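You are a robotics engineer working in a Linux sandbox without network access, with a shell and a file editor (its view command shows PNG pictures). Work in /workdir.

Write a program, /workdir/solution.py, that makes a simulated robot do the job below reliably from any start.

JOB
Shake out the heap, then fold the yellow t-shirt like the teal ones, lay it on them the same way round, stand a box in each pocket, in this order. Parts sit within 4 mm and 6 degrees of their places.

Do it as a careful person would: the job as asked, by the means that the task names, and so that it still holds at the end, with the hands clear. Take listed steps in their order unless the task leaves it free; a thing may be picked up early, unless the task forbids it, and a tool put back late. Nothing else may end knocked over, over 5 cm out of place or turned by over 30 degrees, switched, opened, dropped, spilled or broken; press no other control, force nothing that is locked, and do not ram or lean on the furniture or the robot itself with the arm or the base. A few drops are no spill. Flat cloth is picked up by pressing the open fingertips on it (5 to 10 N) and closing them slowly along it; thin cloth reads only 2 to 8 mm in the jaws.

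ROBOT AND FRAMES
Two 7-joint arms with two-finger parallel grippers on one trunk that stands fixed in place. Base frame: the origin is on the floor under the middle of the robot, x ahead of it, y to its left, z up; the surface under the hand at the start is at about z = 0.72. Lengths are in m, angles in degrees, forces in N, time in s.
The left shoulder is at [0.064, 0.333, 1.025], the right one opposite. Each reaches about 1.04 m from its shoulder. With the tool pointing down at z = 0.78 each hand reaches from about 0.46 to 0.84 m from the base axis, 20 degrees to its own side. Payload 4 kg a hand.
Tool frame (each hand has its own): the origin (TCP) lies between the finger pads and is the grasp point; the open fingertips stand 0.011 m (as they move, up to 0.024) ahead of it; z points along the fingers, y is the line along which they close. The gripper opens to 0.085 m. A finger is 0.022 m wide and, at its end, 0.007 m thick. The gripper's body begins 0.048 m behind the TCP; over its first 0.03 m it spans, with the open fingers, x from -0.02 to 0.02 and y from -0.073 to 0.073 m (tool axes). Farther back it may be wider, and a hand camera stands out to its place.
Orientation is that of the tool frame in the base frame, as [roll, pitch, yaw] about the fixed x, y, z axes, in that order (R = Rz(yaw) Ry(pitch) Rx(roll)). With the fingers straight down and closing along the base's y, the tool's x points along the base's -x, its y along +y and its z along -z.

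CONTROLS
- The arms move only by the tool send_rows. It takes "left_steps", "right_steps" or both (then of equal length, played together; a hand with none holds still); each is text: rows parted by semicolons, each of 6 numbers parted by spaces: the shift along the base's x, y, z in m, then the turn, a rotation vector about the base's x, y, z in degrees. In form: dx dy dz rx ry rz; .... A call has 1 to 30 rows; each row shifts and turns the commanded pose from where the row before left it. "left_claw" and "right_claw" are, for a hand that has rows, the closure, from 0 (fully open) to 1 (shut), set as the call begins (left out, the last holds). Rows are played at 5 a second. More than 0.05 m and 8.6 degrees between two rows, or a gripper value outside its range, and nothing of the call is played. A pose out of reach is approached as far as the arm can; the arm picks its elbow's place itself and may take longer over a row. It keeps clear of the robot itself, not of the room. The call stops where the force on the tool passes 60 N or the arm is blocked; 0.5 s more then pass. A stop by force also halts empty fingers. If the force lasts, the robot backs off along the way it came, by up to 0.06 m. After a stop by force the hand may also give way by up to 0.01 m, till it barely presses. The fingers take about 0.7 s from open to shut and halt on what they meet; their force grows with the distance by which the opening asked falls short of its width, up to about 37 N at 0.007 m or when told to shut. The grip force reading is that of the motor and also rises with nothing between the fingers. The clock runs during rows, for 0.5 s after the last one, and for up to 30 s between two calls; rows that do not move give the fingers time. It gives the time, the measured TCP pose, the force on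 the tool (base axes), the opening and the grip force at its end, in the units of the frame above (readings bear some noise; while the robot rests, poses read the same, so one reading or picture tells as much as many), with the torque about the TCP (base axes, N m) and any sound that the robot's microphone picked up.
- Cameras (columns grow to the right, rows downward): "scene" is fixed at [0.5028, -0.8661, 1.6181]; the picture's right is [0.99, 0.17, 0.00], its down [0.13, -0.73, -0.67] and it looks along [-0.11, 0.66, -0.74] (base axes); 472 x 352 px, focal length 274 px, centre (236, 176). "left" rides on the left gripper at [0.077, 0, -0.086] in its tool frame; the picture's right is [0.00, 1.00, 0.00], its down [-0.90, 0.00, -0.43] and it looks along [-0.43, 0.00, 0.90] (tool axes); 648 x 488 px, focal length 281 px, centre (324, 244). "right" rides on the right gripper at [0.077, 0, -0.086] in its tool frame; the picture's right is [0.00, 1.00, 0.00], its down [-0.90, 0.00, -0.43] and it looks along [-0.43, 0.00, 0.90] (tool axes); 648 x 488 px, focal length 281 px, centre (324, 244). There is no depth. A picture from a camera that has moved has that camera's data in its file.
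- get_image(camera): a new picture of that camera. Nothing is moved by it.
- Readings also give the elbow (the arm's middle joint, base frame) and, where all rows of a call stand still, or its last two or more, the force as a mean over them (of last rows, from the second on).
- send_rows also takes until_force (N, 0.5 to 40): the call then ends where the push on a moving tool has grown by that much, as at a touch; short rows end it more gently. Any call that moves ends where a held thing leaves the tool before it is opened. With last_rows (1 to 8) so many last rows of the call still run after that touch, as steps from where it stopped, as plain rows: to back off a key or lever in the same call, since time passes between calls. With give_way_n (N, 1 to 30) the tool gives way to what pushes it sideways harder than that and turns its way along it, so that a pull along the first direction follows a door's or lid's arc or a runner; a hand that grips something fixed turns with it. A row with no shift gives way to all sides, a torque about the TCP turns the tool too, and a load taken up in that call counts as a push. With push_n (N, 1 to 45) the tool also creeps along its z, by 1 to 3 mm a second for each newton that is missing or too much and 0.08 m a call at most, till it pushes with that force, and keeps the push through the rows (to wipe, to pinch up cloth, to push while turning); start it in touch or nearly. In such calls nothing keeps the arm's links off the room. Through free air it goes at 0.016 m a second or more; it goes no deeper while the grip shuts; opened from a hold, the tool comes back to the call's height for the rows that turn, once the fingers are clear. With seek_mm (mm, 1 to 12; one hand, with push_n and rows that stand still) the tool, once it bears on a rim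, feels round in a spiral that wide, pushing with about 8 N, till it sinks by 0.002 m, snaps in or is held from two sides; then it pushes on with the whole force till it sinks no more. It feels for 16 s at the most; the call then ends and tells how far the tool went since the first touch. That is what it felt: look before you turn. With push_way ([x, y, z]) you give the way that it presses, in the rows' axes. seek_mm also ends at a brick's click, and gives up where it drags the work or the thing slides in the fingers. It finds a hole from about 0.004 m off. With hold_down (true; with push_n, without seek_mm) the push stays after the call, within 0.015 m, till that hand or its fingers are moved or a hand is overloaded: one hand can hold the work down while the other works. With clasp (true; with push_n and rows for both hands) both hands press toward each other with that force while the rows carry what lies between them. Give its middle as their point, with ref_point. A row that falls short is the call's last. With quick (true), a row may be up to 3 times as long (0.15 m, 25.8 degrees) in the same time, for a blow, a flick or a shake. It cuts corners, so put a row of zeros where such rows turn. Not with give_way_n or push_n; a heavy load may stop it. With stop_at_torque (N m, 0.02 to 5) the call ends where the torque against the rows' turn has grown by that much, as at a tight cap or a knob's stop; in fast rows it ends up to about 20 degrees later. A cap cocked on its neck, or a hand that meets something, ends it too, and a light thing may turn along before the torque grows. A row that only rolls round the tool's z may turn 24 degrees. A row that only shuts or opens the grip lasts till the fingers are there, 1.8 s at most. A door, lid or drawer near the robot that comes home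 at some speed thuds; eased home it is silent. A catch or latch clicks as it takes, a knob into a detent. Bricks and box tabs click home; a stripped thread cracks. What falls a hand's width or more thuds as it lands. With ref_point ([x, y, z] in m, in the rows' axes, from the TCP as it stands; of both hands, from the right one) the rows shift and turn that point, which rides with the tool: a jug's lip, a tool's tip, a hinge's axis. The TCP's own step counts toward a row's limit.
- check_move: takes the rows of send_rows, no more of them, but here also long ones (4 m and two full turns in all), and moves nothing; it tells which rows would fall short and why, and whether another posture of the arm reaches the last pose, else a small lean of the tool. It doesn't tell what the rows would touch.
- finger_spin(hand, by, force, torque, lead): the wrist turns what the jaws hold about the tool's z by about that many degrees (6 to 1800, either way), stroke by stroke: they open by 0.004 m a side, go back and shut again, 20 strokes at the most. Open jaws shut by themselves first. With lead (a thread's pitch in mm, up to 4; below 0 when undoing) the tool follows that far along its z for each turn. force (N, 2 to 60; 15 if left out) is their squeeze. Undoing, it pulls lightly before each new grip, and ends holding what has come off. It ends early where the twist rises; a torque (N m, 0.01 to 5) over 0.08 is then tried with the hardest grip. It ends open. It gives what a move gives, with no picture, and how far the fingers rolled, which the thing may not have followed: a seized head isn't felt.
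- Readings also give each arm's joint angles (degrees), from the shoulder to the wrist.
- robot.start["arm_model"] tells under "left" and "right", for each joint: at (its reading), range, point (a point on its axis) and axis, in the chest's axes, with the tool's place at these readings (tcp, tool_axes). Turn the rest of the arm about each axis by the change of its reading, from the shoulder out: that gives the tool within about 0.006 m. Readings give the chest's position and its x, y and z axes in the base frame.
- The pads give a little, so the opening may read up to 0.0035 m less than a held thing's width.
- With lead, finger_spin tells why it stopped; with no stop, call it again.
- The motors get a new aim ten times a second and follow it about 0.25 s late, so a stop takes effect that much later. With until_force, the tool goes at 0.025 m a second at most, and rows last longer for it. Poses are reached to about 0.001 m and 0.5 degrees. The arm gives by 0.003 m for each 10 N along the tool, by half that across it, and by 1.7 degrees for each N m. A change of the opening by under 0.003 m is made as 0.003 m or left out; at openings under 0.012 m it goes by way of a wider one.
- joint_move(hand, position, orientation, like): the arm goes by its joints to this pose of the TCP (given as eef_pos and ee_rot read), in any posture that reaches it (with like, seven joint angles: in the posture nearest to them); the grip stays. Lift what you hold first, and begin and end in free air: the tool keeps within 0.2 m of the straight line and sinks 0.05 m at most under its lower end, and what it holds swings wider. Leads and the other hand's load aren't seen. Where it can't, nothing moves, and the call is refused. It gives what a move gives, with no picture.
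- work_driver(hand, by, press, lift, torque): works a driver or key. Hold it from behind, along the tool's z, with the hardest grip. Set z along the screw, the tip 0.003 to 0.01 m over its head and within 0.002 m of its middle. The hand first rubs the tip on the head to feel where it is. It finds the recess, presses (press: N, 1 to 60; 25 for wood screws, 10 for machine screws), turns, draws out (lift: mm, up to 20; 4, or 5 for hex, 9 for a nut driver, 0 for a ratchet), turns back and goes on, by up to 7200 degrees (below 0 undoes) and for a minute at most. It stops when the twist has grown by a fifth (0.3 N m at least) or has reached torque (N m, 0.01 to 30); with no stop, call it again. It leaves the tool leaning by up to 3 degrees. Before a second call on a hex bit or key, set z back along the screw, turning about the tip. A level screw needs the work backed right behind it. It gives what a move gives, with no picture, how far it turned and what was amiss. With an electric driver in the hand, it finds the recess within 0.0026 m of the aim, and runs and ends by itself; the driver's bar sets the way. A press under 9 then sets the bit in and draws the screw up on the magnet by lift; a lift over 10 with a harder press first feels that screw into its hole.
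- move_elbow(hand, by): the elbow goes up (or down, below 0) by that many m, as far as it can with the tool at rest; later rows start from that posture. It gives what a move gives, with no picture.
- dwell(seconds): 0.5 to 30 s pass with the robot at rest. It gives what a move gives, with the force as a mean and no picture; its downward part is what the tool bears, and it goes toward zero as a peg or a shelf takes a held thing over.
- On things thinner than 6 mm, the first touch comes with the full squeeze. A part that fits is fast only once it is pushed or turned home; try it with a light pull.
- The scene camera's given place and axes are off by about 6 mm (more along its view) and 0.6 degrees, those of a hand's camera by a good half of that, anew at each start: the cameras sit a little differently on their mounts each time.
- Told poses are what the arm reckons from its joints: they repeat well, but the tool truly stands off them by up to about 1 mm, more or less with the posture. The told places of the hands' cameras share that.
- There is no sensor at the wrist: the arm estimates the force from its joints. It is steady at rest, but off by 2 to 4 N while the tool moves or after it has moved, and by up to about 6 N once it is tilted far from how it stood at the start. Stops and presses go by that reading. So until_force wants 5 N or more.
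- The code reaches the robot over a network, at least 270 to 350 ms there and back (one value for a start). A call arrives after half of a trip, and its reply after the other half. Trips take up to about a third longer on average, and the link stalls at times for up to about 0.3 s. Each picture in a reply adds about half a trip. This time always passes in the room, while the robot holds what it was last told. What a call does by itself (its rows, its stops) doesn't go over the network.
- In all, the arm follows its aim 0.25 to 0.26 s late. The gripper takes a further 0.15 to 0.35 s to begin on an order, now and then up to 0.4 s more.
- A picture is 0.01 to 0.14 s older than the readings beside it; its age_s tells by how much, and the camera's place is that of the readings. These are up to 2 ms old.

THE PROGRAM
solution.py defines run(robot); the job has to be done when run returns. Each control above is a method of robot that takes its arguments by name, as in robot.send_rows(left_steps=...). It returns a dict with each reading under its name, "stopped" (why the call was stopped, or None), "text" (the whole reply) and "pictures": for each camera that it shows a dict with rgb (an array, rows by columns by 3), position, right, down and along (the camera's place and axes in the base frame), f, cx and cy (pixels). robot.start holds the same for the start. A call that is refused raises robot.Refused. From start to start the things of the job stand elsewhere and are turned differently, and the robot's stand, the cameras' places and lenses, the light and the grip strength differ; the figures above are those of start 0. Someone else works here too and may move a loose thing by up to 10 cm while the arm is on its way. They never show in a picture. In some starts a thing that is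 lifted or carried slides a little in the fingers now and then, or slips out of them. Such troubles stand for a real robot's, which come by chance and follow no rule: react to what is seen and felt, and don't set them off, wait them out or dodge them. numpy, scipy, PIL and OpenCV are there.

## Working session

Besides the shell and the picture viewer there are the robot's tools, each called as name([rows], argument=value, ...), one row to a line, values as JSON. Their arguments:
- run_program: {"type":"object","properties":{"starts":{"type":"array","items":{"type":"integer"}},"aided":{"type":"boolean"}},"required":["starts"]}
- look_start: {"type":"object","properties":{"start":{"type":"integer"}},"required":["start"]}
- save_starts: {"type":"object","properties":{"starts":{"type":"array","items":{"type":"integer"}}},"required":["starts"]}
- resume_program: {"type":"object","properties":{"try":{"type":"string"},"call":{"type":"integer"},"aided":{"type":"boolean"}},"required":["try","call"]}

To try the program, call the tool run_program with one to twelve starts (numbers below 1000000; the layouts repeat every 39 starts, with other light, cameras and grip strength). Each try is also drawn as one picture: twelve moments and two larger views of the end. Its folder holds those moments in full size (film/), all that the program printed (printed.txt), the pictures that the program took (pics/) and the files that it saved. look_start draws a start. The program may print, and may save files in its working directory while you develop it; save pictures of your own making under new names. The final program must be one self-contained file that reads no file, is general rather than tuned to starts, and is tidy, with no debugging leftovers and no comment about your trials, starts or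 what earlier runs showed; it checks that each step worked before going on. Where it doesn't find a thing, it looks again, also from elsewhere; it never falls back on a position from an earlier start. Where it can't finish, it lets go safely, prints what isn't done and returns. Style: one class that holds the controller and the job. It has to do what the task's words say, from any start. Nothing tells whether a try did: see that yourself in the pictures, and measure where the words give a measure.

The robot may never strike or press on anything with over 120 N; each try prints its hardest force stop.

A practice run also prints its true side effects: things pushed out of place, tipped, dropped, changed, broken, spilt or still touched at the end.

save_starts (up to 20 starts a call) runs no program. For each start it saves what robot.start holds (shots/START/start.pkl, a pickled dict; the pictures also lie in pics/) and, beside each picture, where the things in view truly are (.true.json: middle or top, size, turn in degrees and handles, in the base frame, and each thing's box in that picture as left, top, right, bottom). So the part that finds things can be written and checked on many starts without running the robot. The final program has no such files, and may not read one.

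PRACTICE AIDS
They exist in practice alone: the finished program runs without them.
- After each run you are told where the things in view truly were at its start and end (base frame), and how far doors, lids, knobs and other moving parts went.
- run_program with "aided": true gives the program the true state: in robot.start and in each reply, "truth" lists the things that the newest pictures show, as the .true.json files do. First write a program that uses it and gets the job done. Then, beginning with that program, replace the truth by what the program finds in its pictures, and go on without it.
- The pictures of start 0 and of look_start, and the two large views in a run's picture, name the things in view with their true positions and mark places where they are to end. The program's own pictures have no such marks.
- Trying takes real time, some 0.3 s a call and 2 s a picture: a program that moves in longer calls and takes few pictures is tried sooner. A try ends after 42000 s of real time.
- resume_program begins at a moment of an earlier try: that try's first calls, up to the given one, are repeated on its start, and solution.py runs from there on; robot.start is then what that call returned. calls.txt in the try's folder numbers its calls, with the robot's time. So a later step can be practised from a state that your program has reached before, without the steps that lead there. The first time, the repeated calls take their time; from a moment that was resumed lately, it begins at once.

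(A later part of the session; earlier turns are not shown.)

View /workdir/dev/a.png

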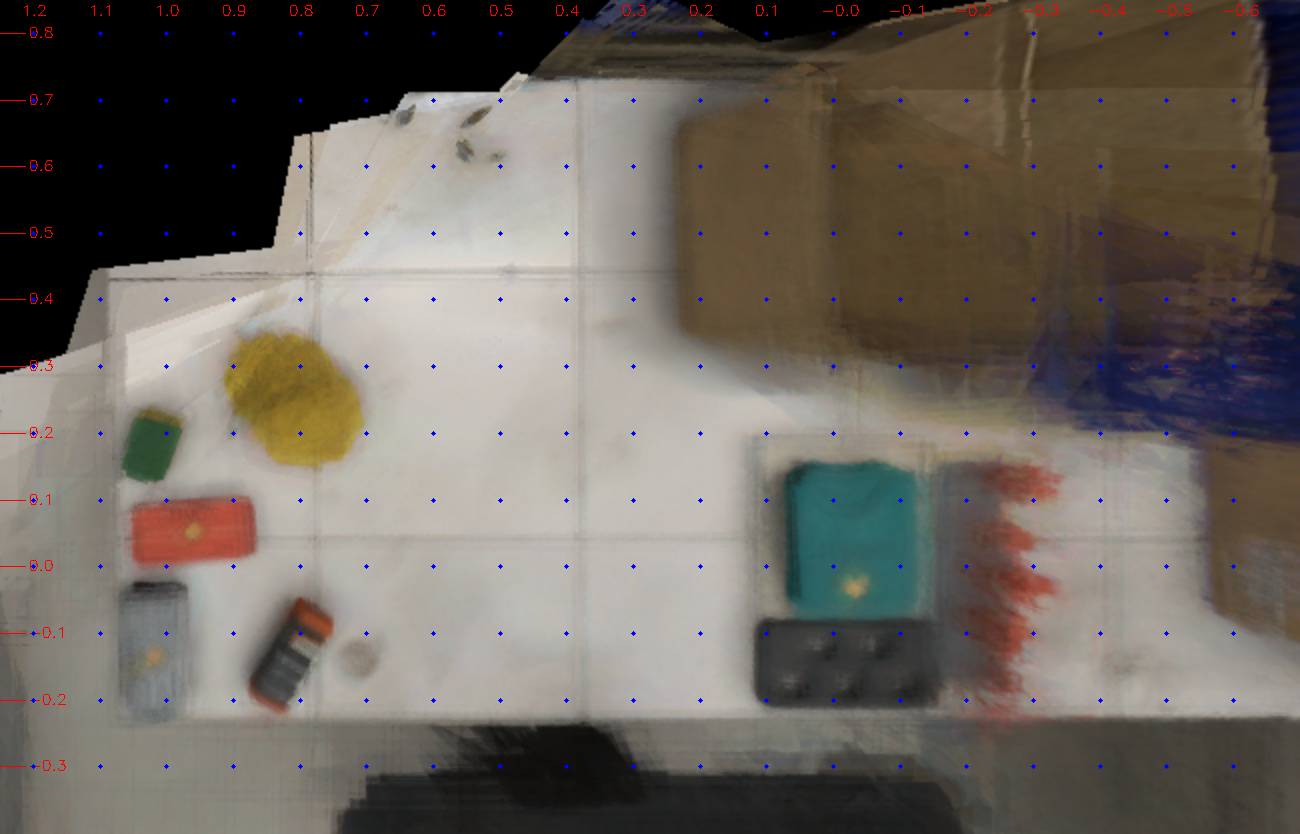

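```bash
cd /workdir; cat > dev/lib.py <<'E'
import numpy as np, cv2, time
from scipy.spatial.transform import Rotation as Rot
TABLE=0.72
def rz(a): return Rot.from_euler('z',a,degrees=True).as_matrix()
def ry(a): return Rot.from_euler('y',a,degrees=True).as_matrix()
def rx(a): return Rot.from_euler('x',a,degrees=True).as_matrix()
DOWN=np.diag([-1.,1,-1])
def down(yaw=0,lean=0,toward=None):
    """fingers down, turned by yaw, tips leaning by lean toward the azimuth toward"""
    if toward is None: toward=yaw
    ax=np.array([np.sin(np.radians(toward)),-np.cos(np.radians(toward)),0])
    return Rot.from_rotvec(ax*np.radians(lean)).as_matrix()@rz(yaw)@DOWN
class B:
    def __init__(s,robot):
        s.r=robot; s.last=robot.start; s.t0=time.time(); s.st={}
        s.take(robot.start)
    def take(s,o):
        s.last=o
        for k,v in o.items():
            if k!='pictures': s.st[k]=v
        return o
    def pos(s,h): return np.array(s.st[h+'_eef_pos'],float)
    def rot(s,h): return Rot.from_euler('xyz',s.st[h+'_ee_rot'],degrees=True).as_matrix()
    def show(s,tag=''):
        o=s.st
        print(tag,'t=%.1f real=%.0f'%(o['time'],time.time()-s.t0),'stop',o.get('stopped'))
        for h in('left','right'):
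            print('   ',h,o[h+'_eef_pos'],o[h+'_ee_rot'],'F',o[h+'_wrist_force'],'gap',o[h+'_finger_gap'],o[h+'_grip_force'],'j',o[h+'_joint angles'])
    def truth(s,name='yellow t-shirt'):
        return [t for t in (s.st.get('truth') or []) if t['name']==name]
    def path(s,paths,claw=None,**kw):
        """paths: hand -> list of (pos,R), one for each row"""
        n=max(len(p) for p in paths.values())
        rows={}
        for h,pts in paths.items():
            p,R=s.pos(h),s.rot(h); rr=[]
            for q,Q in list(pts)+[pts[-1]]*(n-len(pts)):
                q=np.array(q,float)
                rr.append(' '.join('%.5f'%v for v in np.r_[q-p,Rot.from_matrix(Q@R.T).as_rotvec(degrees=True)]))
                p,R=q,Q
            rows[h]=rr
        for i in range(0,n,30):
            a={h+'_steps':';'.join(rr[i:i+30]) for h,rr in rows.items()}
            for h,c in (claw or {}).items(): a[h+'_claw']=c
            o=s.take(s.r.send_rows(**a,**kw))
            if o['stopped']: break
        return o
    def lines(s,ways,step=0.045,turn=8.0):
        """ways: hand -> list of waypoints (pos,R or None); same count for each hand"""
        cur={h:(s.pos(h),s.rot(h)) for h in ways}; out={h:[] for h in ways}
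        for k in range(len(next(iter(ways.values())))):
            n=1; seg={}
            for h in ways:
                p,R=cur[h]; q,Q=ways[h][k]
                q=p if q is None else np.array(q,float); Q=R if Q is None else Q
                w=Rot.from_matrix(Q@R.T).as_rotvec()
                n=max(n,int(np.ceil(np.linalg.norm(q-p)/step)),int(np.ceil(np.degrees(np.linalg.norm(w))/turn)))
                seg[h]=(p,R,q,w); cur[h]=(q,Q)
            for h,(p,R,q,w) in seg.items():
                out[h]+=[(p+(q-p)*i/n,Rot.from_rotvec(w*i/n).as_matrix()@R) for i in range(1,n+1)]
        return out
    def go(s,step=0.045,turn=8.0,claw=None,opts={},**ways):
        ways={h:(w if isinstance(w,list) else [w]) for h,w in ways.items()}
        return s.path(s.lines(ways,step,turn),claw,**opts)
    def grip(s,n=1,opts={},**claw):
        a={}
        for h,c in claw.items(): a[h+'_steps']=';'.join(['0 0 0 0 0 0']*n); a[h+'_claw']=c
        return s.take(s.r.send_rows(**a,**opts))
    def pic(s,cam):
        o=s.r.get_image(camera=cam)
        if 'truth' in o: s.st['truth']=o['truth']
        return o['pictures'][cam]
E
cat > dev/mk.sh <<'E'
#!/bin/bash
cat /workdir/dev/lib.py "$@" > /workdir/solution.py; python3 -m py_compile /workdir/solution.py
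E
chmod +x dev/mk.sh
cat > dev/e1.py <<'E'
def run(robot):
    b=B(robot); print(type(robot.start.get('truth')))
    c=np.array(b.truth()[0]['centre']); print(b.truth())
    o=b.go(left=([c[0]-0.1,c[1],1.05],down(0,0)),right=([0.4,-0.3,1.1],None)); b.show('over'); print(o['text'], o.keys(), o['pictures'].keys())
    b.pic('left')
    b.go(left=([c[0]-0.02,c[1],0.9],down(0,0))); b.show('over')
    b.pic('left')
    b.go(left=([c[0]-0.02,c[1],0.76],down(0,0)),step=0.03); b.show('down')
    b.grip(left=1); b.show('shut')
    b.go(left=[([c[0]-0.02,c[1],1.0],None),([0.55,0.2,1.35],None)]); b.show('up')
    b.go(right=([0.5,-0.3,1.05],down(90,75))); b.show('look')
    b.pic('right'); b.pic('scene'); print(b.truth())
E
dev/mk.sh dev/e1.py
```

```text
(no output)
```

run_program(starts=[3], aided=true)

```text
start 3: the program ran to its end; ended at 19 s after 10 calls; force stops 0; side effects: prize tee is still touched; picture: runs/004_start3/film.png
truly, at the start (base frame, m): yellow t-shirt middle [0.764, 0.536, 0.752], its own corners (two of the hem, then the upper outer ends) [[0.767, 0.457, 0.721], [0.76, 0.529, 0.721], [0.863, 0.584, 0.721], [0.686, 0.482, 0.721]], the middle of its top edge [0.788, 0.62, 0.725], 21% lying open; wafer cube box middle [0.338, -0.485, 0.757], turned 3.0 degrees; wafer cube box middle [0.446, -0.479, 0.757], turned -89.0 degrees; wafer cube box middle [0.509, -0.524, 0.757], turned 10.0 degrees; wafer cube box middle [0.619, -0.462, 0.757], turned 24.0 degrees; wafer cube box middle [0.653, -0.537, 0.755], turned -118.0 degrees; cubes board middle [0.506, -0.478, 0.723], turned -89.0 degrees; prize tray middle [0.51, -0.28, 0.733], turned -90.0 degrees; folded teal t-shirt middle [0.567, -0.278, 0.755], turned -90.0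 degrees; folded teal t-shirt middle [0.57, -0.282, 0.734], turned -90.0 degrees; near empty carton flap middle [0.829, -0.184, 1.004], turned to 212.0 degrees (shut 0.0, open 190.0)
truly, at the end (base frame, m): yellow t-shirt middle [0.764, 0.536, 0.752], its own corners (two of the hem, then the upper outer ends) [[0.767, 0.457, 0.721], [0.76, 0.529, 0.721], [0.863, 0.584, 0.721], [0.686, 0.482, 0.721]], the middle of its top edge [0.788, 0.62, 0.725], 21% lying open; wafer cube box middle [0.338, -0.485, 0.757], turned 3.0 degrees; wafer cube box middle [0.446, -0.479, 0.757], turned -89.0 degrees; wafer cube box middle [0.509, -0.524, 0.757], turned 10.0 degrees; wafer cube box middle [0.619, -0.462, 0.757], turned 24.0 degrees; wafer cube box middle [0.653, -0.537, 0.755], turned -118.0 degrees; sponge middle [0.7, 0.74, 0.736], turned -20.0 degrees; strawberry wafer pack middle [0.57, 0.685, 0.731], turned -86.0 degrees; folded teal t-shirt middle [0.567, -0.278, 0.755], turned -90.0 degrees; folded teal t-shirt middle [0.57, -0.282, 0.734], turned -90.0 degrees; prize tray middle [0.51, -0.28, 0.733], turned -90.0 degrees; barcode reader middle [0.39, 0.54, 0.742], turned -30.0 degrees; near empty carton flap middle [0.829, -0.184, 1.004], turned to 212.0 degrees (shut 0.0, open 190.0); cubes board middle [0.506, -0.478, 0.723], turned -89.0 degrees; orange wafer pack middle [0.402, 0.738, 0.752], turned 3.0 degrees; chocolate wafer pack middle [0.4, 0.74, 0.731], turned -2.0 degrees
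truly, parts that move: near empty carton flap turns from 0 (shut) to 190 (open) degrees: 212 at the start, 212 to 212 on the way, 212 at the end
hest axes: [[1.0, 0.0, 0.0], [0.0, 1.0, 0.0], [0.0, 0.0, 1.0]] dict_keys(['stopped', 'text', 'time', 'left_eef_pos', 'left_ee_rot', 'left_wrist_force', 'left_wrist_torque', 'left_finger_gap', 'left_grip_force', 'left_joint angles', 'left_elbow', 'left hand out of reach, approached as far as the arm can', 'right_eef_pos', 'right_ee_rot', 'right_wrist_force', 'right_wrist_torque', 'right_finger_gap', 'right_grip_force', 'right_joint angles', 'right_elbow', "left joints allow a turn about the tool's z of", "right joints allow a turn about the tool's z of", 'chest position', 'chest axes', 'truth', 'pictures']) dict_keys([])
over t=6.6 real=5 stop None
    left [0.67, 0.518, 1.0185] [179.8, 0.5, -179.5] F [2.1, 0.5, 3.2] gap 0.0851 0.1 j [-30.1, 69.8, -110.4, 32.6, 96.1, 117.3, 175.0]
    right [0.4003, -0.3, 1.0996] [180.0, 0.0, 180.0] F [-1.0, -1.8, 0.6] gap 0.0851 0.0 j [76.5, 20.5, 98.4, 94.2, -20.3, 89.0, -157.1]
down t=10.1 real=7 stop None
    left [0.7173, 0.5316, 0.8459] [-179.9, 0.1, -179.5] F [-0.4, -0.1, 0.3] gap 0.0851 0.1 j [-31.1, 81.3, -95.2, 34.8, 89.2, 99.9, 175.3]
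    right [0.4002, -0.3001, 1.0995] [180.0, 0.0, 180.0] F [-0.9, -2.3, 0.3] gap 0.0851 0.1 j [76.5, 20.6, 98.5, 94.2, -20.3, 89.0, -157.1]
shut t=12.8 real=15 stop None
    left [0.7173, 0.5317, 0.8461] [-179.9, 0.2, -179.4] F [-0.5, -0.1, 0.4] gap 0.0007 29.9 j [-31.1, 81.3, -95.2, 34.8, 89.2, 99.9, 175.3]
    right [0.4003, -0.3001, 1.0995] [180.0, 0.0, 180.0] F [-0.8, -2.2, 0.3] gap 0.0851 0.1 j [76.5, 20.6, 98.5, 94.2, -20.3, 89.0, -157.1]
up t=13.9 real=21 stop None
    left [0.7173, 0.5321, 0.8518] [-179.9, 0.1, -179.4] F [-0.6, 0.8, 1.9] gap 0.0007 30.1 j [-30.7, 81.5, -97.8, 34.1, 91.6, 101.2, 175.6]
    right [0.4003, -0.3001, 1.0995] [180.0, 0.0, 180.0] F [-0.8, -2.3, 0.7] gap 0.0851 0.1 j [76.5, 20.6, 98.5, 94.2, -20.3, 89.0, -157.1]
look t=17.5 real=41 stop None
    left [0.7176, 0.5323, 0.8517] [-179.9, 0.2, -179.4] F [0.1, -0.5, 0.4] gap 0.0007 29.7 j [-30.7, 81.5, -97.8, 34.1, 91.6, 101.2, 175.7]
    right [0.4996, -0.2995, 1.0504] [179.9, 75.0, -89.8] F [4.1, 0.0, -2.7] gap 0.0851 0.0 j [111.8, -62.2, 110.8, 91.1, -18.5, 73.7, -74.3]
[{'name': 'yellow t-shirt', 'centre': [0.764, 0.536, 0.752], 'corners': [[0.882, 0.583, 0.728], [0.81, 0.635, 0.722], [0.664, 0.466, 0.723], [0.713, 0.435, 0.724]], 'top_z': 0.832, 'own_corners': [[0.767, 0.457, 0.721], [0.76, 0.529, 0.721], [0.863, 0.584, 0.721], [0.686, 0.482, 0.721]], 'lies_open': 0.21, 'neck': [0.788, 0.62, 0.725]}]
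```

```bash
cd /workdir; cat runs/004_start3/printed.txt | cut -c1-400; cat runs/004_start3/calls.txt | cut -c1-250; ls runs/004_start3 runs/004_start3/*/
```

```text
<class 'list'>
[{'name': 'yellow t-shirt', 'centre': [0.764, 0.536, 0.752], 'corners': [[0.882, 0.583, 0.728], [0.81, 0.635, 0.722], [0.663, 0.466, 0.723], [0.713, 0.435, 0.724]], 'top_z': 0.831, 'own_corners': [[0.767, 0.457, 0.721], [0.76, 0.529, 0.721], [0.863, 0.584, 0.721], [0.686, 0.482, 0.721]], 'lies_open': 0.21, 'neck': [0.788, 0.62, 0.725]}]
over t=4.8 real=3 stop None
    left [0.654, 0.5158, 1.0476] [179.8, 0.1, 179.9] F [-0.5, -1.0, 0.3] gap 0.0851 0.0 j [-31.0, 65.3, -102.9, 31.9, 87.1, 117.5, 175.7]
    right [0.3995, -0.2995, 1.0994] [180.0, 0.0, 180.0] F [-0.7, -2.6, 0.6] gap 0.0851 0.2 j [76.8, 20.5, 98.7, 94.3, -20.3, 89.0, -157.2]
time: 4.8
left_eef_pos: [0.654, 0.5158, 1.0476]
left_ee_rot: [179.8, 0.1, 179.9]
left_wrist_force: [-0.5, -1.0, 0.3]
left_wrist_torque: [0.19, -0.1, -0.01]
left_finger_gap: 0.0851
left_grip_force: 0.0
left_joint angles: [-31.0, 65.3, -102.9, 31.9, 87.1, 117.5, 175.7]
left_elbow: [0.3789, 0.5371, 1.2061]
left hand out of reach, approached as far as the arm can: row 12 (row 12: joint 6, 7 at its end (1 is at the shoulder); short by 0.022 m and 0.0 degrees)
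right_eef_pos: [0.3995, -0.2995, 1.0994]
right_ee_rot: [180.0, 0.0, 180.0]
right_wrist_force: [-0.7, -2.6, 0.6]
right_wrist_torque: [0.24, -0.26, -0.09]
right_finger_gap: 0.0851
right_grip_force: 0.2
right_joint angles: [76.8, 20.5, 98.7, 94.3, -20.3, 89.0, -157.2]
right_elbow: [0.1069, -0.1829, 1.4169]
left joints allow a turn about the tool's z of: [0.0, -350.0]
right joints allow a turn about the tool's z of: [50.0, -350.0]
chest position: [-0.0001, -0.0, 1.0249]
chest axes: [[1.0, 0.0, 0.0], [0.0, 1.0, 0.0], [0.0, 0.0, 1.0]] dict_keys(['stopped', 'text', 'time', 'left_eef_pos', 'left_ee_rot', 'left_wrist_force', 'left_wrist_torque', 'left_finger_gap', 'left_grip_force', 'left_joint angles', 'left_elbow', 'left hand out of reach, approached as far as the arm can', 'right_eef_pos', 'right_ee_rot', 'right_wrist_force', 'right_wrist_torque', 'right_finger_gap
over t=6.6 real=5 stop None
    left [0.67, 0.518, 1.0185] [179.8, 0.5, -179.5] F [2.1, 0.5, 3.2] gap 0.0851 0.1 j [-30.1, 69.8, -110.4, 32.6, 96.1, 117.3, 175.0]
    right [0.4003, -0.3, 1.0996] [180.0, 0.0, 180.0] F [-1.0, -1.8, 0.6] gap 0.0851 0.0 j [76.5, 20.5, 98.4, 94.2, -20.3, 89.0, -157.1]
down t=10.1 real=7 stop None
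    left [0.7173, 0.5316, 0.8459] [-179.9, 0.1, -179.5] F [-0.4, -0.1, 0.3] gap 0.0851 0.1 j [-31.1, 81.3, -95.2, 34.8, 89.2, 99.9, 175.3]
    right [0.4002, -0.3001, 1.0995] [180.0, 0.0, 180.0] F [-0.9, -2.3, 0.3] gap 0.0851 0.1 j [76.5, 20.6, 98.5, 94.2, -20.3, 89.0, -157.1]
shut t=12.8 real=15 stop None
    left [0.7173, 0.5317, 0.8461] [-179.9, 0.2, -179.4] F [-0.5, -0.1, 0.4] gap 0.0007 29.9 j [-31.1, 81.3, -95.2, 34.8, 89.2, 99.9, 175.3]
    right [0.4003, -0.3001, 1.0995] [180.0, 0.0, 180.0] F [-0.8, -2.2, 0.3] gap 0.0851 0.1 j [76.5, 20.6, 98.5, 94.2, -20.3, 89.0, -157.1]
up t=13.9 real=21 stop None
    left [0.7173, 0.5321, 0.8518] [-179.9, 0.1, -179.4] F [-0.6, 0.8, 1.9] gap 0.0007 30.1 j [-30.7, 81.5, -97.8, 34.1, 91.6, 101.2, 175.6]
    right [0.4003, -0.3001, 1.0995] [180.0, 0.0, 180.0] F [-0.8, -2.3, 0.7] gap 0.0851 0.1 j [76.5, 20.6, 98.5, 94.2, -20.3, 89.0, -157.1]
look t=17.5 real=41 stop None
    left [0.7176, 0.5323, 0.8517] [-179.9, 0.2, -179.4] F [0.1, -0.5, 0.4] gap 0.0007 29.7 j [-30.7, 81.5, -97.8, 34.1, 91.6, 101.2, 175.7]
    right [0.4996, -0.2995, 1.0504] [179.9, 75.0, -89.8] F [4.1, 0.0, -2.7] gap 0.0851 0.0 j [111.8, -62.2, 110.8, 91.1, -18.5, 73.7, -74.3]
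[{'name': 'yellow t-shirt', 'centre': [0.764, 0.536, 0.752], 'corners': [[0.882, 0.583, 0.728], [0.81, 0.635, 0.722], [0.664, 0.466, 0.723], [0.713, 0.435, 0.724]], 'top_z': 0.832, 'own_corners': [[0.767, 0.457, 0.721], [0.76, 0.529, 0.721], [0.863, 0.584, 0.721], [0.686, 0.482, 0.721]], 'lies_open': 0.21, 'neck': [0.788, 0.62, 0.725]}]
1 4.8 s send_rows
2 5.2 s get_image
3 6.6 s send_rows
4 6.9 s get_image
5 10.1 s send_rows
6 12.8 s send_rows
7 13.9 s send_rows
8 17.5 s send_rows
9 17.8 s get_image
10 18.3 s get_image
runs/004_start3:
calls.txt
film
film.png
pics
printed.txt
solution.py

runs/004_start3/film/:
00_0s.png
01_0s.png
02_5s.png
03_5s.png
04_13s.png
05_13s.png
06_18s.png
07_18s.png
08_18s.png
09_18s.png
10_19s.png
11_19s.png

runs/004_start3/pics/:
000_left.json
000_left.png
000_right.json
000_right.png
000_scene.json
000_scene.png
002_left.json
002_left.png
005_left.json
005_left.png
011_right.json
011_right.png
013_scene.json
013_scene.png
```

View /workdir/runs/004_start3/film.png

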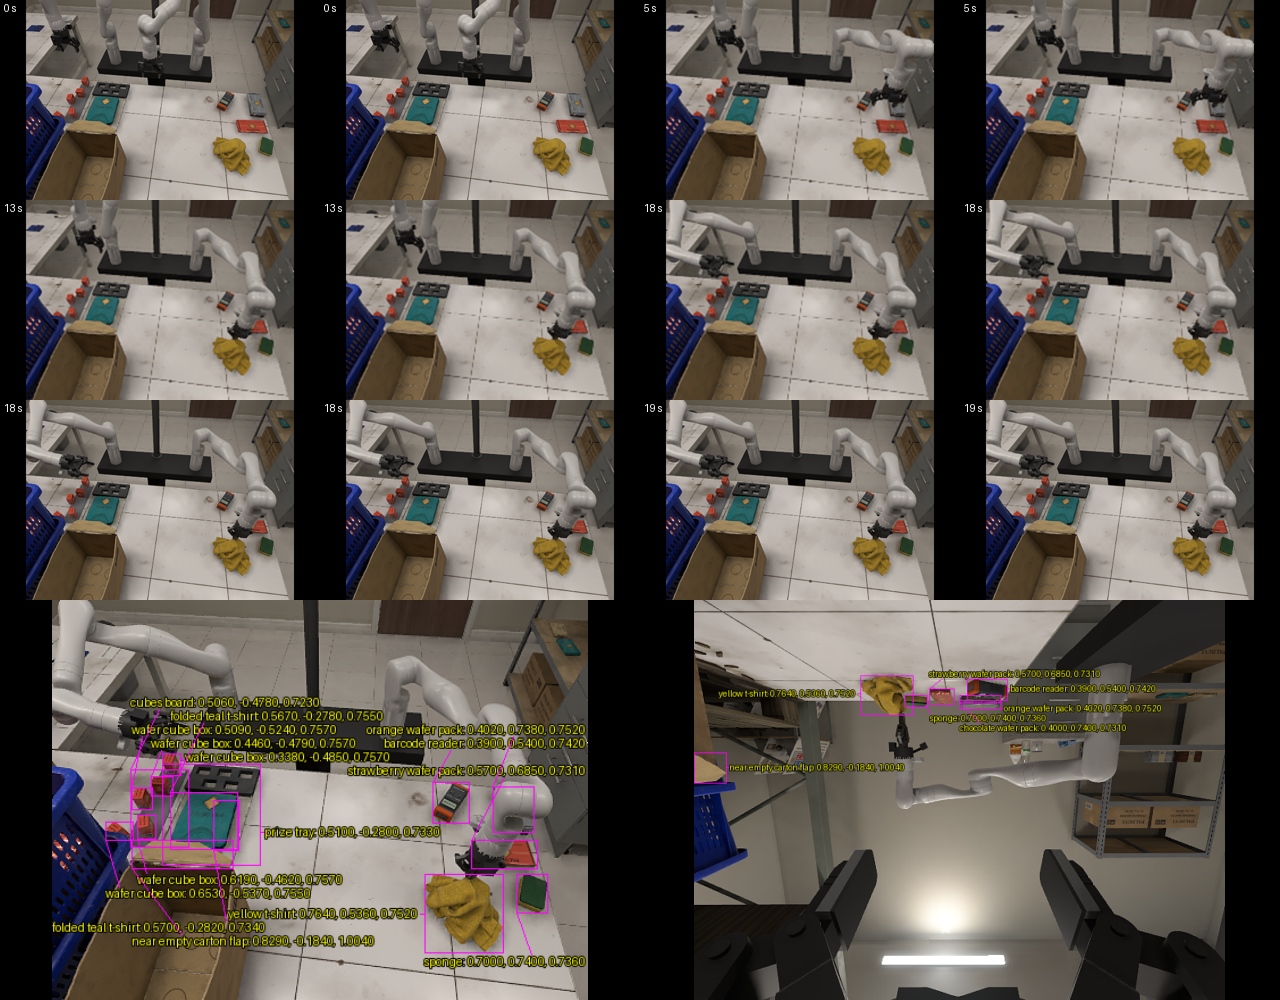

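```bash
cd /workdir; cat >> dev/lib.py <<'E'
SH={'left':np.array([0.062,0.332,1.025]),'right':np.array([0.062,-0.332,1.025])}
def azim(h,p): return np.degrees(np.arctan2(p[1]-SH[h][1],p[0]-SH[h][0]))
def reach(h,p,R):
    """wrist distance, wrist bend, wrist roll for the elbow-up posture"""
    W=np.array(p)-0.3095*R[:,2]; v=W-SH[h]; d=np.linalg.norm(v); u=v/d
    a,b=0.4208,0.3143
    up=np.array([0,0,1.])-u*u[2]; up/=np.linalg.norm(up)
    dd=min(d,a+b-1e-4); c=(a*a+dd*dd-b*b)/(2*dd)
    E=SH[h]+u*c+up*np.sqrt(max(a*a-c*c,0)); f=(W-E)/np.linalg.norm(W-E)
    bend=np.degrees(np.arccos(np.clip(f@R[:,2],-1,1)))
    n=f-R[:,2]*(f@R[:,2]); n/=np.linalg.norm(n)+1e-9
    roll=np.degrees(np.arctan2(np.cross(n,R[:,0])@R[:,2],n@R[:,0]))
    return d,bend,roll
def easy(h,p,yaw,lean0=0):
    """the least outward lean that reaches p"""
    for lean in range(lean0,100,2):
        R=down(yaw,lean,azim(h,p)); d,bend,roll=reach(h,p,R)
        if d<0.70 and bend<105: return R
    return R
def jm(s,h,p,R):
    az=azim(h,np.array(p)-0.3095*R[:,2]); d,bend,roll=reach(h,p,R); sg=1 if h=='left' else -1
    like=[-sg*az,35,0,80,0,bend,sg*roll]
    return s.take(s.r.joint_move(hand=h,position=[float(v) for v in p],orientation=Rot.from_matrix(R).as_euler('xyz',degrees=True).tolist(),like=[float(v) for v in like]))
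B.jm=jm
E
cat > dev/e1.py <<'E'
def run(robot):
    b=B(robot)
    c=np.array(b.truth()[0]['centre'])
    p=[c[0]-0.05,c[1],1.0]
    b.jm('left',p,easy('left',p,180+azim('left',p))); b.show('over'); print(reach('left',b.pos('left'),b.rot('left')))
    b.pic('left')
    p=[0.45,-0.25,1.05]
    b.jm('right',p,down(240,70,60)); b.show('look');print(reach('right',b.pos('right'),b.rot('right')))
    p=[c[0],c[1],0.76]
    R=easy('left',p,180+azim('left',p))
    b.go(left=[([c[0],c[1],0.88],R),(p,R)]); b.show('down')
    b.grip(left=1); b.show('shut')
    p=[0.6,0.2,1.4]
    b.go(left=[([c[0],c[1],1.0],easy('left',[c[0],c[1],1.0],190)),(p,easy('left',p,170))]); b.show('up')
    b.pic('right'); b.pic('scene');b.pic('left'); print(b.truth())
E
dev/mk.sh dev/e1.py
```

```text
(no output)
```

run_program(starts=[3], aided=true)

```text
start 3: the program ran to its end; ended at 35 s after 9 calls; force stops 0; side effects: prize tee is still touched; picture: runs/005_start3/film.png
truly, at the start (base frame, m): yellow t-shirt middle [0.764, 0.536, 0.752], its own corners (two of the hem, then the upper outer ends) [[0.767, 0.457, 0.721], [0.76, 0.529, 0.721], [0.863, 0.584, 0.721], [0.686, 0.482, 0.721]], the middle of its top edge [0.788, 0.62, 0.725], 21% lying open; wafer cube box middle [0.338, -0.485, 0.757], turned 3.0 degrees; wafer cube box middle [0.446, -0.479, 0.757], turned -89.0 degrees; wafer cube box middle [0.509, -0.524, 0.757], turned 10.0 degrees; wafer cube box middle [0.619, -0.462, 0.757], turned 24.0 degrees; wafer cube box middle [0.653, -0.537, 0.755], turned -118.0 degrees; cubes board middle [0.506, -0.478, 0.723], turned -89.0 degrees; prize tray middle [0.51, -0.28, 0.733], turned -90.0 degrees; folded teal t-shirt middle [0.567, -0.278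, 0.755], turned -90.0 degrees; folded teal t-shirt middle [0.57, -0.282, 0.734], turned -90.0 degrees; near empty carton flap middle [0.829, -0.184, 1.004], turned to 212.0 degrees (shut 0.0, open 190.0)
truly, at the end (base frame, m): yellow t-shirt middle [0.626, 0.185, 1.348], its own corners (two of the hem, then the upper outer ends) [[0.634, 0.16, 1.274], [0.636, 0.187, 1.363], [0.727, 0.176, 1.362], [0.591, 0.183, 1.181]], the middle of its top edge [0.69, 0.192, 1.296], 12% lying open; wafer cube box middle [0.338, -0.485, 0.757], turned 3.0 degrees; wafer cube box middle [0.446, -0.479, 0.757], turned -89.0 degrees; wafer cube box middle [0.509, -0.524, 0.757], turned 10.0 degrees; wafer cube box middle [0.619, -0.462, 0.757], turned 24.0 degrees; wafer cube box middle [0.653, -0.537, 0.755], turned -118.0 degrees; folded teal t-shirt middle [0.567, -0.278, 0.755], turned -90.0 degrees; prize tray middle [0.51, -0.28, 0.733], turned -90.0 degrees; folded teal t-shirt middle [0.57, -0.282, 0.734], turned -90.0 degrees; near empty carton flap middle [0.829, -0.184, 1.004], turned to 212.0 degrees (shut 0.0, open 190.0); cubes board middle [0.506, -0.478, 0.723], turned -89.0 degrees
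truly, parts that move: near empty carton flap turns from 0 (shut) to 190 (open) degrees: 212 at the start, 212 to 212 on the way, 212 at the end; barcode reader power key slides from 0 (shut) to 2 (open) mm: -0 at the start, -0 to -0 on the way, -0 at the end; barcode reader clear key slides from 0 (shut) to 2 (open) mm: -0 at the start, -0 to -0 on the way, -0 at the end
over t=7.4 real=4 stop None
    left [0.7136, 0.5363, 0.9999] [180.0, -7.9, 17.2] F [1.2, -0.6, 2.0] gap 0.0851 0.0 j [-10.8, 51.8, 24.2, 35.8, -19.9, 86.8, 7.5]
    right [0.4013, -0.4428, 1.0924] [180.0, 0.0, 180.0] F [0.2, -0.9, 0.7] gap 0.0851 0.1 j [46.1, 17.5, 86.1, 92.6, -17.5, 86.3, -139.1]
(np.float64(0.6994671651604072), np.float64(85.0050958445366), np.float64(0.22246443092363596))
look t=23.1 real=14 stop None
    left [0.714, 0.536, 1.0002] [180.0, -8.0, 17.2] F [0.7, -0.6, 1.0] gap 0.0851 0.0 j [-10.8, 51.8, 24.2, 35.7, -19.9, 86.8, 7.5]
    right [0.4498, -0.2502, 1.0502] [-179.4, -70.1, 59.2] F [2.1, -1.2, -2.5] gap 0.0851 0.1 j [-62.9, 22.8, -34.9, 129.2, -71.4, 62.7, 143.4]
(np.float64(0.3228616840166145), np.float64(75.57134754292754), np.float64(-147.58526904466825))
down t=25.1 real=20 stop None
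    left [0.7645, 0.5361, 0.7611] [179.9, -6.3, 16.4] F [1.3, -1.1, 3.1] gap 0.0851 0.5 j [-11.1, 71.8, 20.7, 35.6, -21.4, 68.5, 7.3]
    right [0.4496, -0.2503, 1.0502] [-179.4, -70.1, 59.2] F [2.0, -1.0, -2.3] gap 0.0851 0.1 j [-62.9, 22.8, -34.9, 129.2, -71.4, 62.7, 143.4]
shut t=28.7 real=72 stop None
    left [0.765, 0.5363, 0.7653] [-179.8, -6.3, 16.5] F [0.3, -0.9, 6.0] gap 0.0161 28.2 j [-11.0, 71.7, 20.9, 35.1, -21.1, 69.1, 6.9]
    right [0.4496, -0.2503, 1.0502] [-179.4, -70.2, 59.2] F [2.1, -0.9, -2.4] gap 0.0851 0.1 j [-62.9, 22.8, -34.9, 129.2, -71.4, 62.7, 143.4]
up t=33.2 real=145 stop None
    left [0.5995, 0.1984, 1.3949] [176.4, -41.6, -8.5] F [0.6, -0.4, 0.6] gap 0.015 25.0 j [22.6, 13.7, 16.4, 38.8, -7.8, 86.3, -0.6]
    right [0.45, -0.2499, 1.0501] [-179.4, -70.1, 59.2] F [2.6, -0.8, -2.5] gap 0.0851 0.1 j [-62.8, 22.8, -34.9, 129.2, -71.4, 62.7, 143.4]
[{'name': 'yellow t-shirt', 'centre': [0.626, 0.185, 1.348], 'corners': [[0.697, 0.132, 1.399], [0.699, 0.234, 1.363], [0.558, 0.225, 1.361], [0.604, 0.113, 1.241]], 'top_z': 1.429, 'own_corners': [[0.635, 0.161, 1.274], [0.636, 0.187, 1.363], [0.727, 0.176, 1.362], [0.598, 0.187, 1.181]], 'lies_open': 0.12, 'neck': [0.69, 0.193, 1.296]}]
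```

View /workdir/runs/005_start3/film.png

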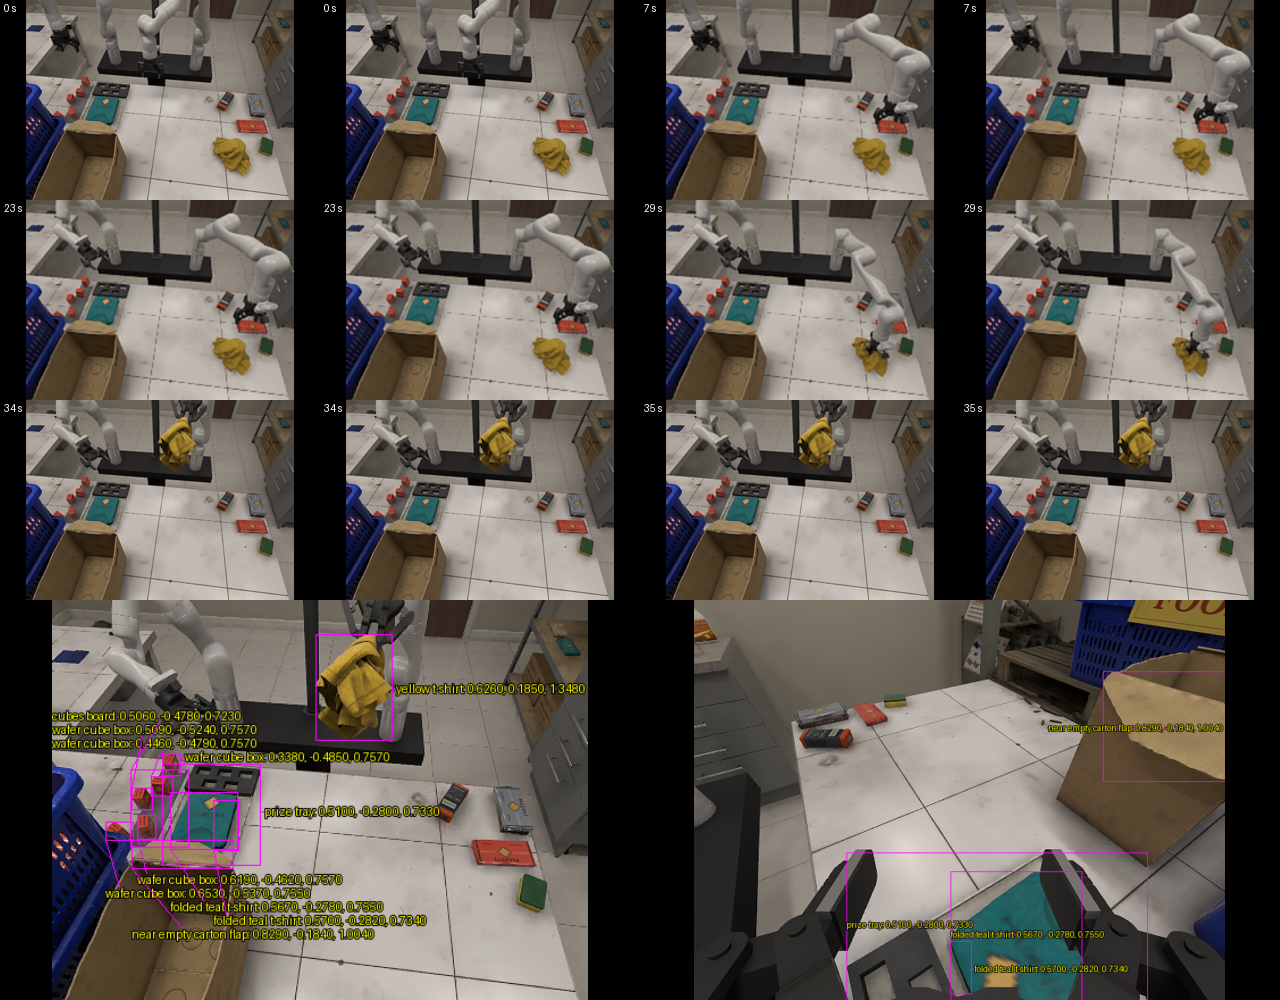

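```bash
cd /workdir; cat > dev/sheet.py <<'E'
import sys,glob,cv2,numpy as np,os
# sheet.py run pattern [cols] [width]
d=sys.argv[1]
if not os.path.isdir(d): d=sorted(glob.glob('/workdir/runs/%s*'%d))[-1]
fs=[]
for pat in sys.argv[2].split(','): fs+=sorted(glob.glob(d+'/'+pat))
cols=int(sys.argv[3]) if len(sys.argv)>3 else 3; w=int(sys.argv[4]) if len(sys.argv)>4 else 500
ims=[]
i0=cv2.imread(fs[0]); h=int(w*i0.shape[0]/i0.shape[1])
for f in fs:
    im=cv2.resize(cv2.imread(f),(w,h),interpolation=cv2.INTER_AREA); cv2.putText(im,os.path.basename(f)[:-4],(3,14),0,0.5,(0,0,255),1); ims.append(im)
while len(ims)%cols: ims.append(ims[0]*0)
cv2.imwrite('/workdir/dev/a.png',np.vstack([np.hstack(ims[i:i+cols]) for i in range(0,len(ims),cols)])); print(len(fs))
E
ls runs/005_start3/pics; python3 dev/sheet.py 005 'pics/00[1-9]*.png,pics/01*.png' 2 648
```

```text
000_left.json
000_left.png
000_right.json
000_right.png
000_scene.json
000_scene.png
003_left.json
003_left.png
010_right.json
010_right.png
011_scene.json
011_scene.png
012_left.json
012_left.png
4
```

View /workdir/dev/a.png

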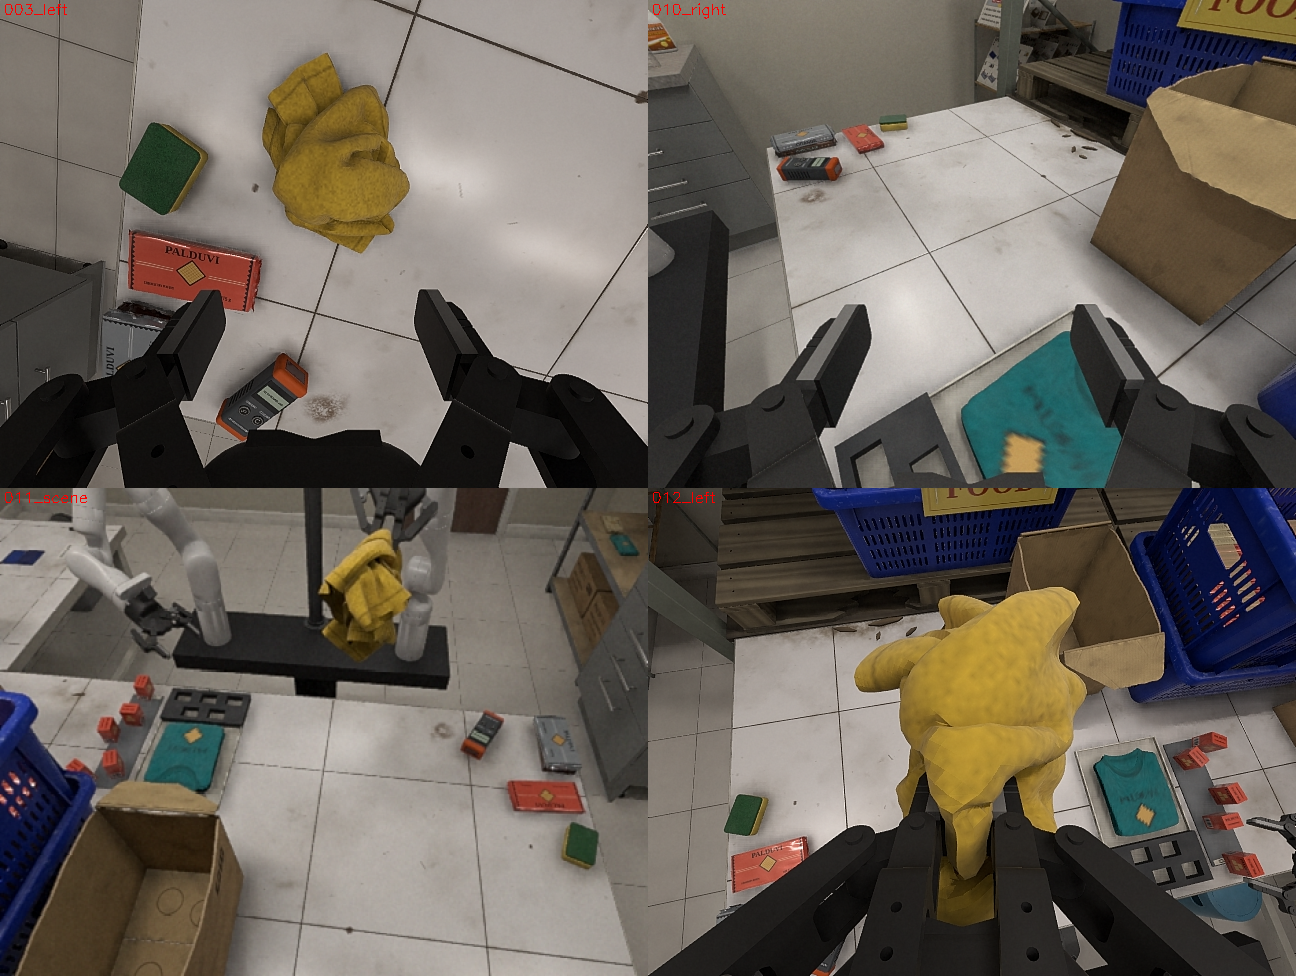

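```bash
cd /workdir; which gcc cc g++ clang tcc rustc go; python3 -c "import numba" ; python3 -V; cat > dev/u.py <<'E'
import json,cv2,numpy as np,glob
def load(f):
    p={k:np.array(v) for k,v in json.load(open(f[:-4]+'.json')).items()}
    p['rgb']=cv2.imread(f)[:,:,::-1].copy(); return p
def proj(p,P):
    d=np.asarray(P,float)-p['position']; z=d@p['along']
    return np.stack([d@p['right']/z*p['f']+p['cx'],d@p['down']/z*p['f']+p['cy']],-1)
def ortho(p,c,half=0.2,res=0.0005,z=0.722):
    t=np.arange(half,-half,-res); X,Y=np.meshgrid(c[0]+t,c[1]+t,indexing='ij')
    uv=proj(p,np.stack([X,Y,np.full_like(X,z)],-1)).astype('f4')-0.5
    im=cv2.remap(p['rgb'],uv[...,0],uv[...,1],cv2.INTER_CUBIC)[:,:,::-1].copy()
    return im,lambda q:(int(round((c[1]+half-q[1])/res)),int(round((c[0]+half-q[0])/res)))
def run(n): return sorted(glob.glob('/workdir/runs/%s*'%n))[-1]
E
cd dev; python3 -c "
from u import *
p=load('../runs/005_start3/pics/003_left.png')
im,f=ortho(p,[0.764,0.536],0.16,0.0004)
for i,q in enumerate([[0.767, 0.457, 0.721], [0.76, 0.529, 0.721], [0.863, 0.584, 0.721], [0.686, 0.482, 0.721],[0.788,0.62]]):
    cv2.circle(im,f(q),4,(0,0,255),-1); cv2.putText(im,str(i),f(q),0,0.8,(255,0,0),2)
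cv2.imwrite('a.png',im)"
```

```text
Python 3.13.15which: no gcc in (/usr/local/sbin:/usr/local/bin:/usr/sbin:/usr/bin:/sbin:/bin)
which: no cc in (/usr/local/sbin:/usr/local/bin:/usr/sbin:/usr/bin:/sbin:/bin)
which: no g++ in (/usr/local/sbin:/usr/local/bin:/usr/sbin:/usr/bin:/sbin:/bin)
which: no clang in (/usr/local/sbin:/usr/local/bin:/usr/sbin:/usr/bin:/sbin:/bin)
which: no tcc in (/usr/local/sbin:/usr/local/bin:/usr/sbin:/usr/bin:/sbin:/bin)
which: no rustc in (/usr/local/sbin:/usr/local/bin:/usr/sbin:/usr/bin:/sbin:/bin)
which: no go in (/usr/local/sbin:/usr/local/bin:/usr/sbin:/usr/bin:/sbin:/bin)
Traceback (most recent call last):
  File "<string>", line 1, in <module>
    import numba
ModuleNotFoundError: No module named 'numba'
```

View /workdir/dev/a.png

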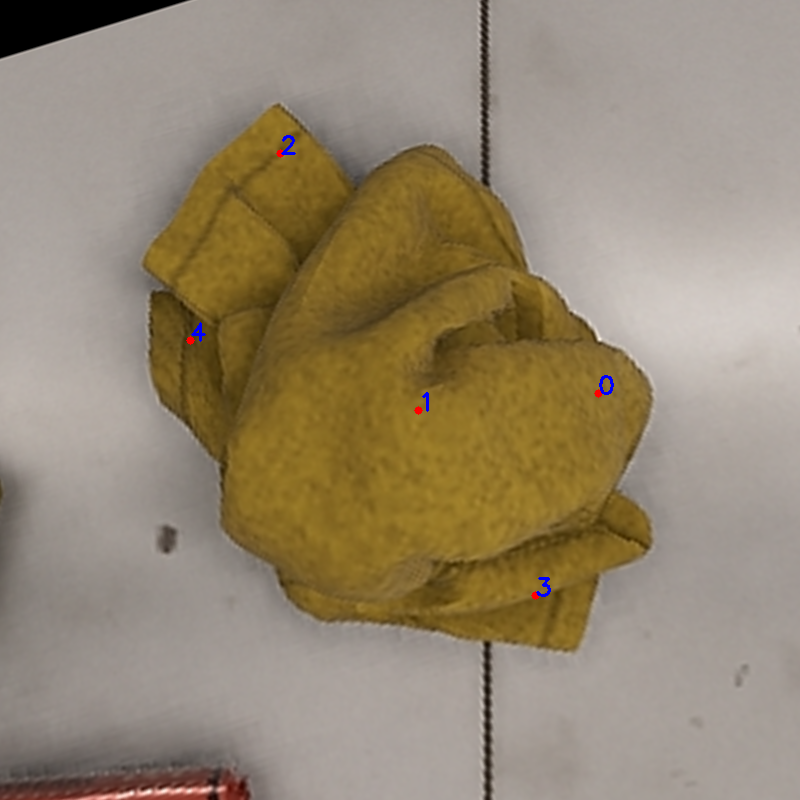

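```bash
cd /workdir; cat >> dev/lib.py <<'E'
def unit(a): return np.array([np.cos(np.radians(a)),np.sin(np.radians(a)),0.])
def ang(v): return np.degrees(np.arctan2(v[1],v[0]))
def claw(w): return float(np.clip(1-w/0.085,0,1))
def pinch(s,h,p,R,w=0.05,hi=0.08):
    p=np.array([p[0],p[1],TABLE]); z=R[:,2]
    tip=p-z*0.02
    s.go(claw={h:claw(w)},**{h:[(tip+[0,0,hi],R),(tip+[0,0,0.018],R)]})
    s.go(step=0.005,opts=dict(until_force=5),**{h:(tip-[0,0,0.006],R)}); s.show('touch')
    s.grip(5,opts=dict(push_n=7),**{h:1}); s.show('shut')
B.pinch=pinch
E
cat > dev/e2.py <<'E'
def run(robot):
    b=B(robot); T=b.truth()[0]
    c=np.array(T['centre']); oc=np.array(T['own_corners']); a=ang(oc[2]-c)
    mode={0.4582:0,0.3763:1,0.5398:2}[b.st['left_eef_pos'][0]]
    p=[c[0]-0.05,c[1],1.0]
    b.jm('left',p,easy('left',p,180+azim('left',p)))
    b.pic('left')
    b.jm('right',[0.5,-0.25,1.1],down(170,70,80)); b.show('look')
    if mode==0: g=c+0.0994*unit(a+14)
    if mode==1: g=c+0.11*unit(a+4)
    if mode==2: g=oc[3]+0.008*unit(ang(oc[3]-c))
    g[2]=0.745
    R=easy('left',g,180+azim('left',g))
    b.go(left=([g[0],g[1],0.88],R))
    b.pinch('left',g,R,0.05 if mode==0 else 0.035)
    b.pic('left')
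    p=[0.62,0.22,1.45]
    b.go(left=[([g[0]-0.03,g[1]-0.03,1.05],easy('left',[g[0],g[1],1.05],190)),(p,easy('left',p,170))]); b.show('up')
    b.pic('right'); b.pic('scene');b.pic('left'); print(b.truth())
    b.take(robot.send_rows(left_steps='0 0 -0.1 0 0 0;0 0 0.1 0 0 0;0 0 -0.1 0 0 0;0 0 0.1 0 0 0;0 0 -0.1 0 0 0;0 0 0.1 0 0 0',quick=True)); b.show('shaken')
    b.pic('right'); b.pic('scene'); print(b.truth())
E
dev/mk.sh dev/e2.py
```

```text
(no output)
```

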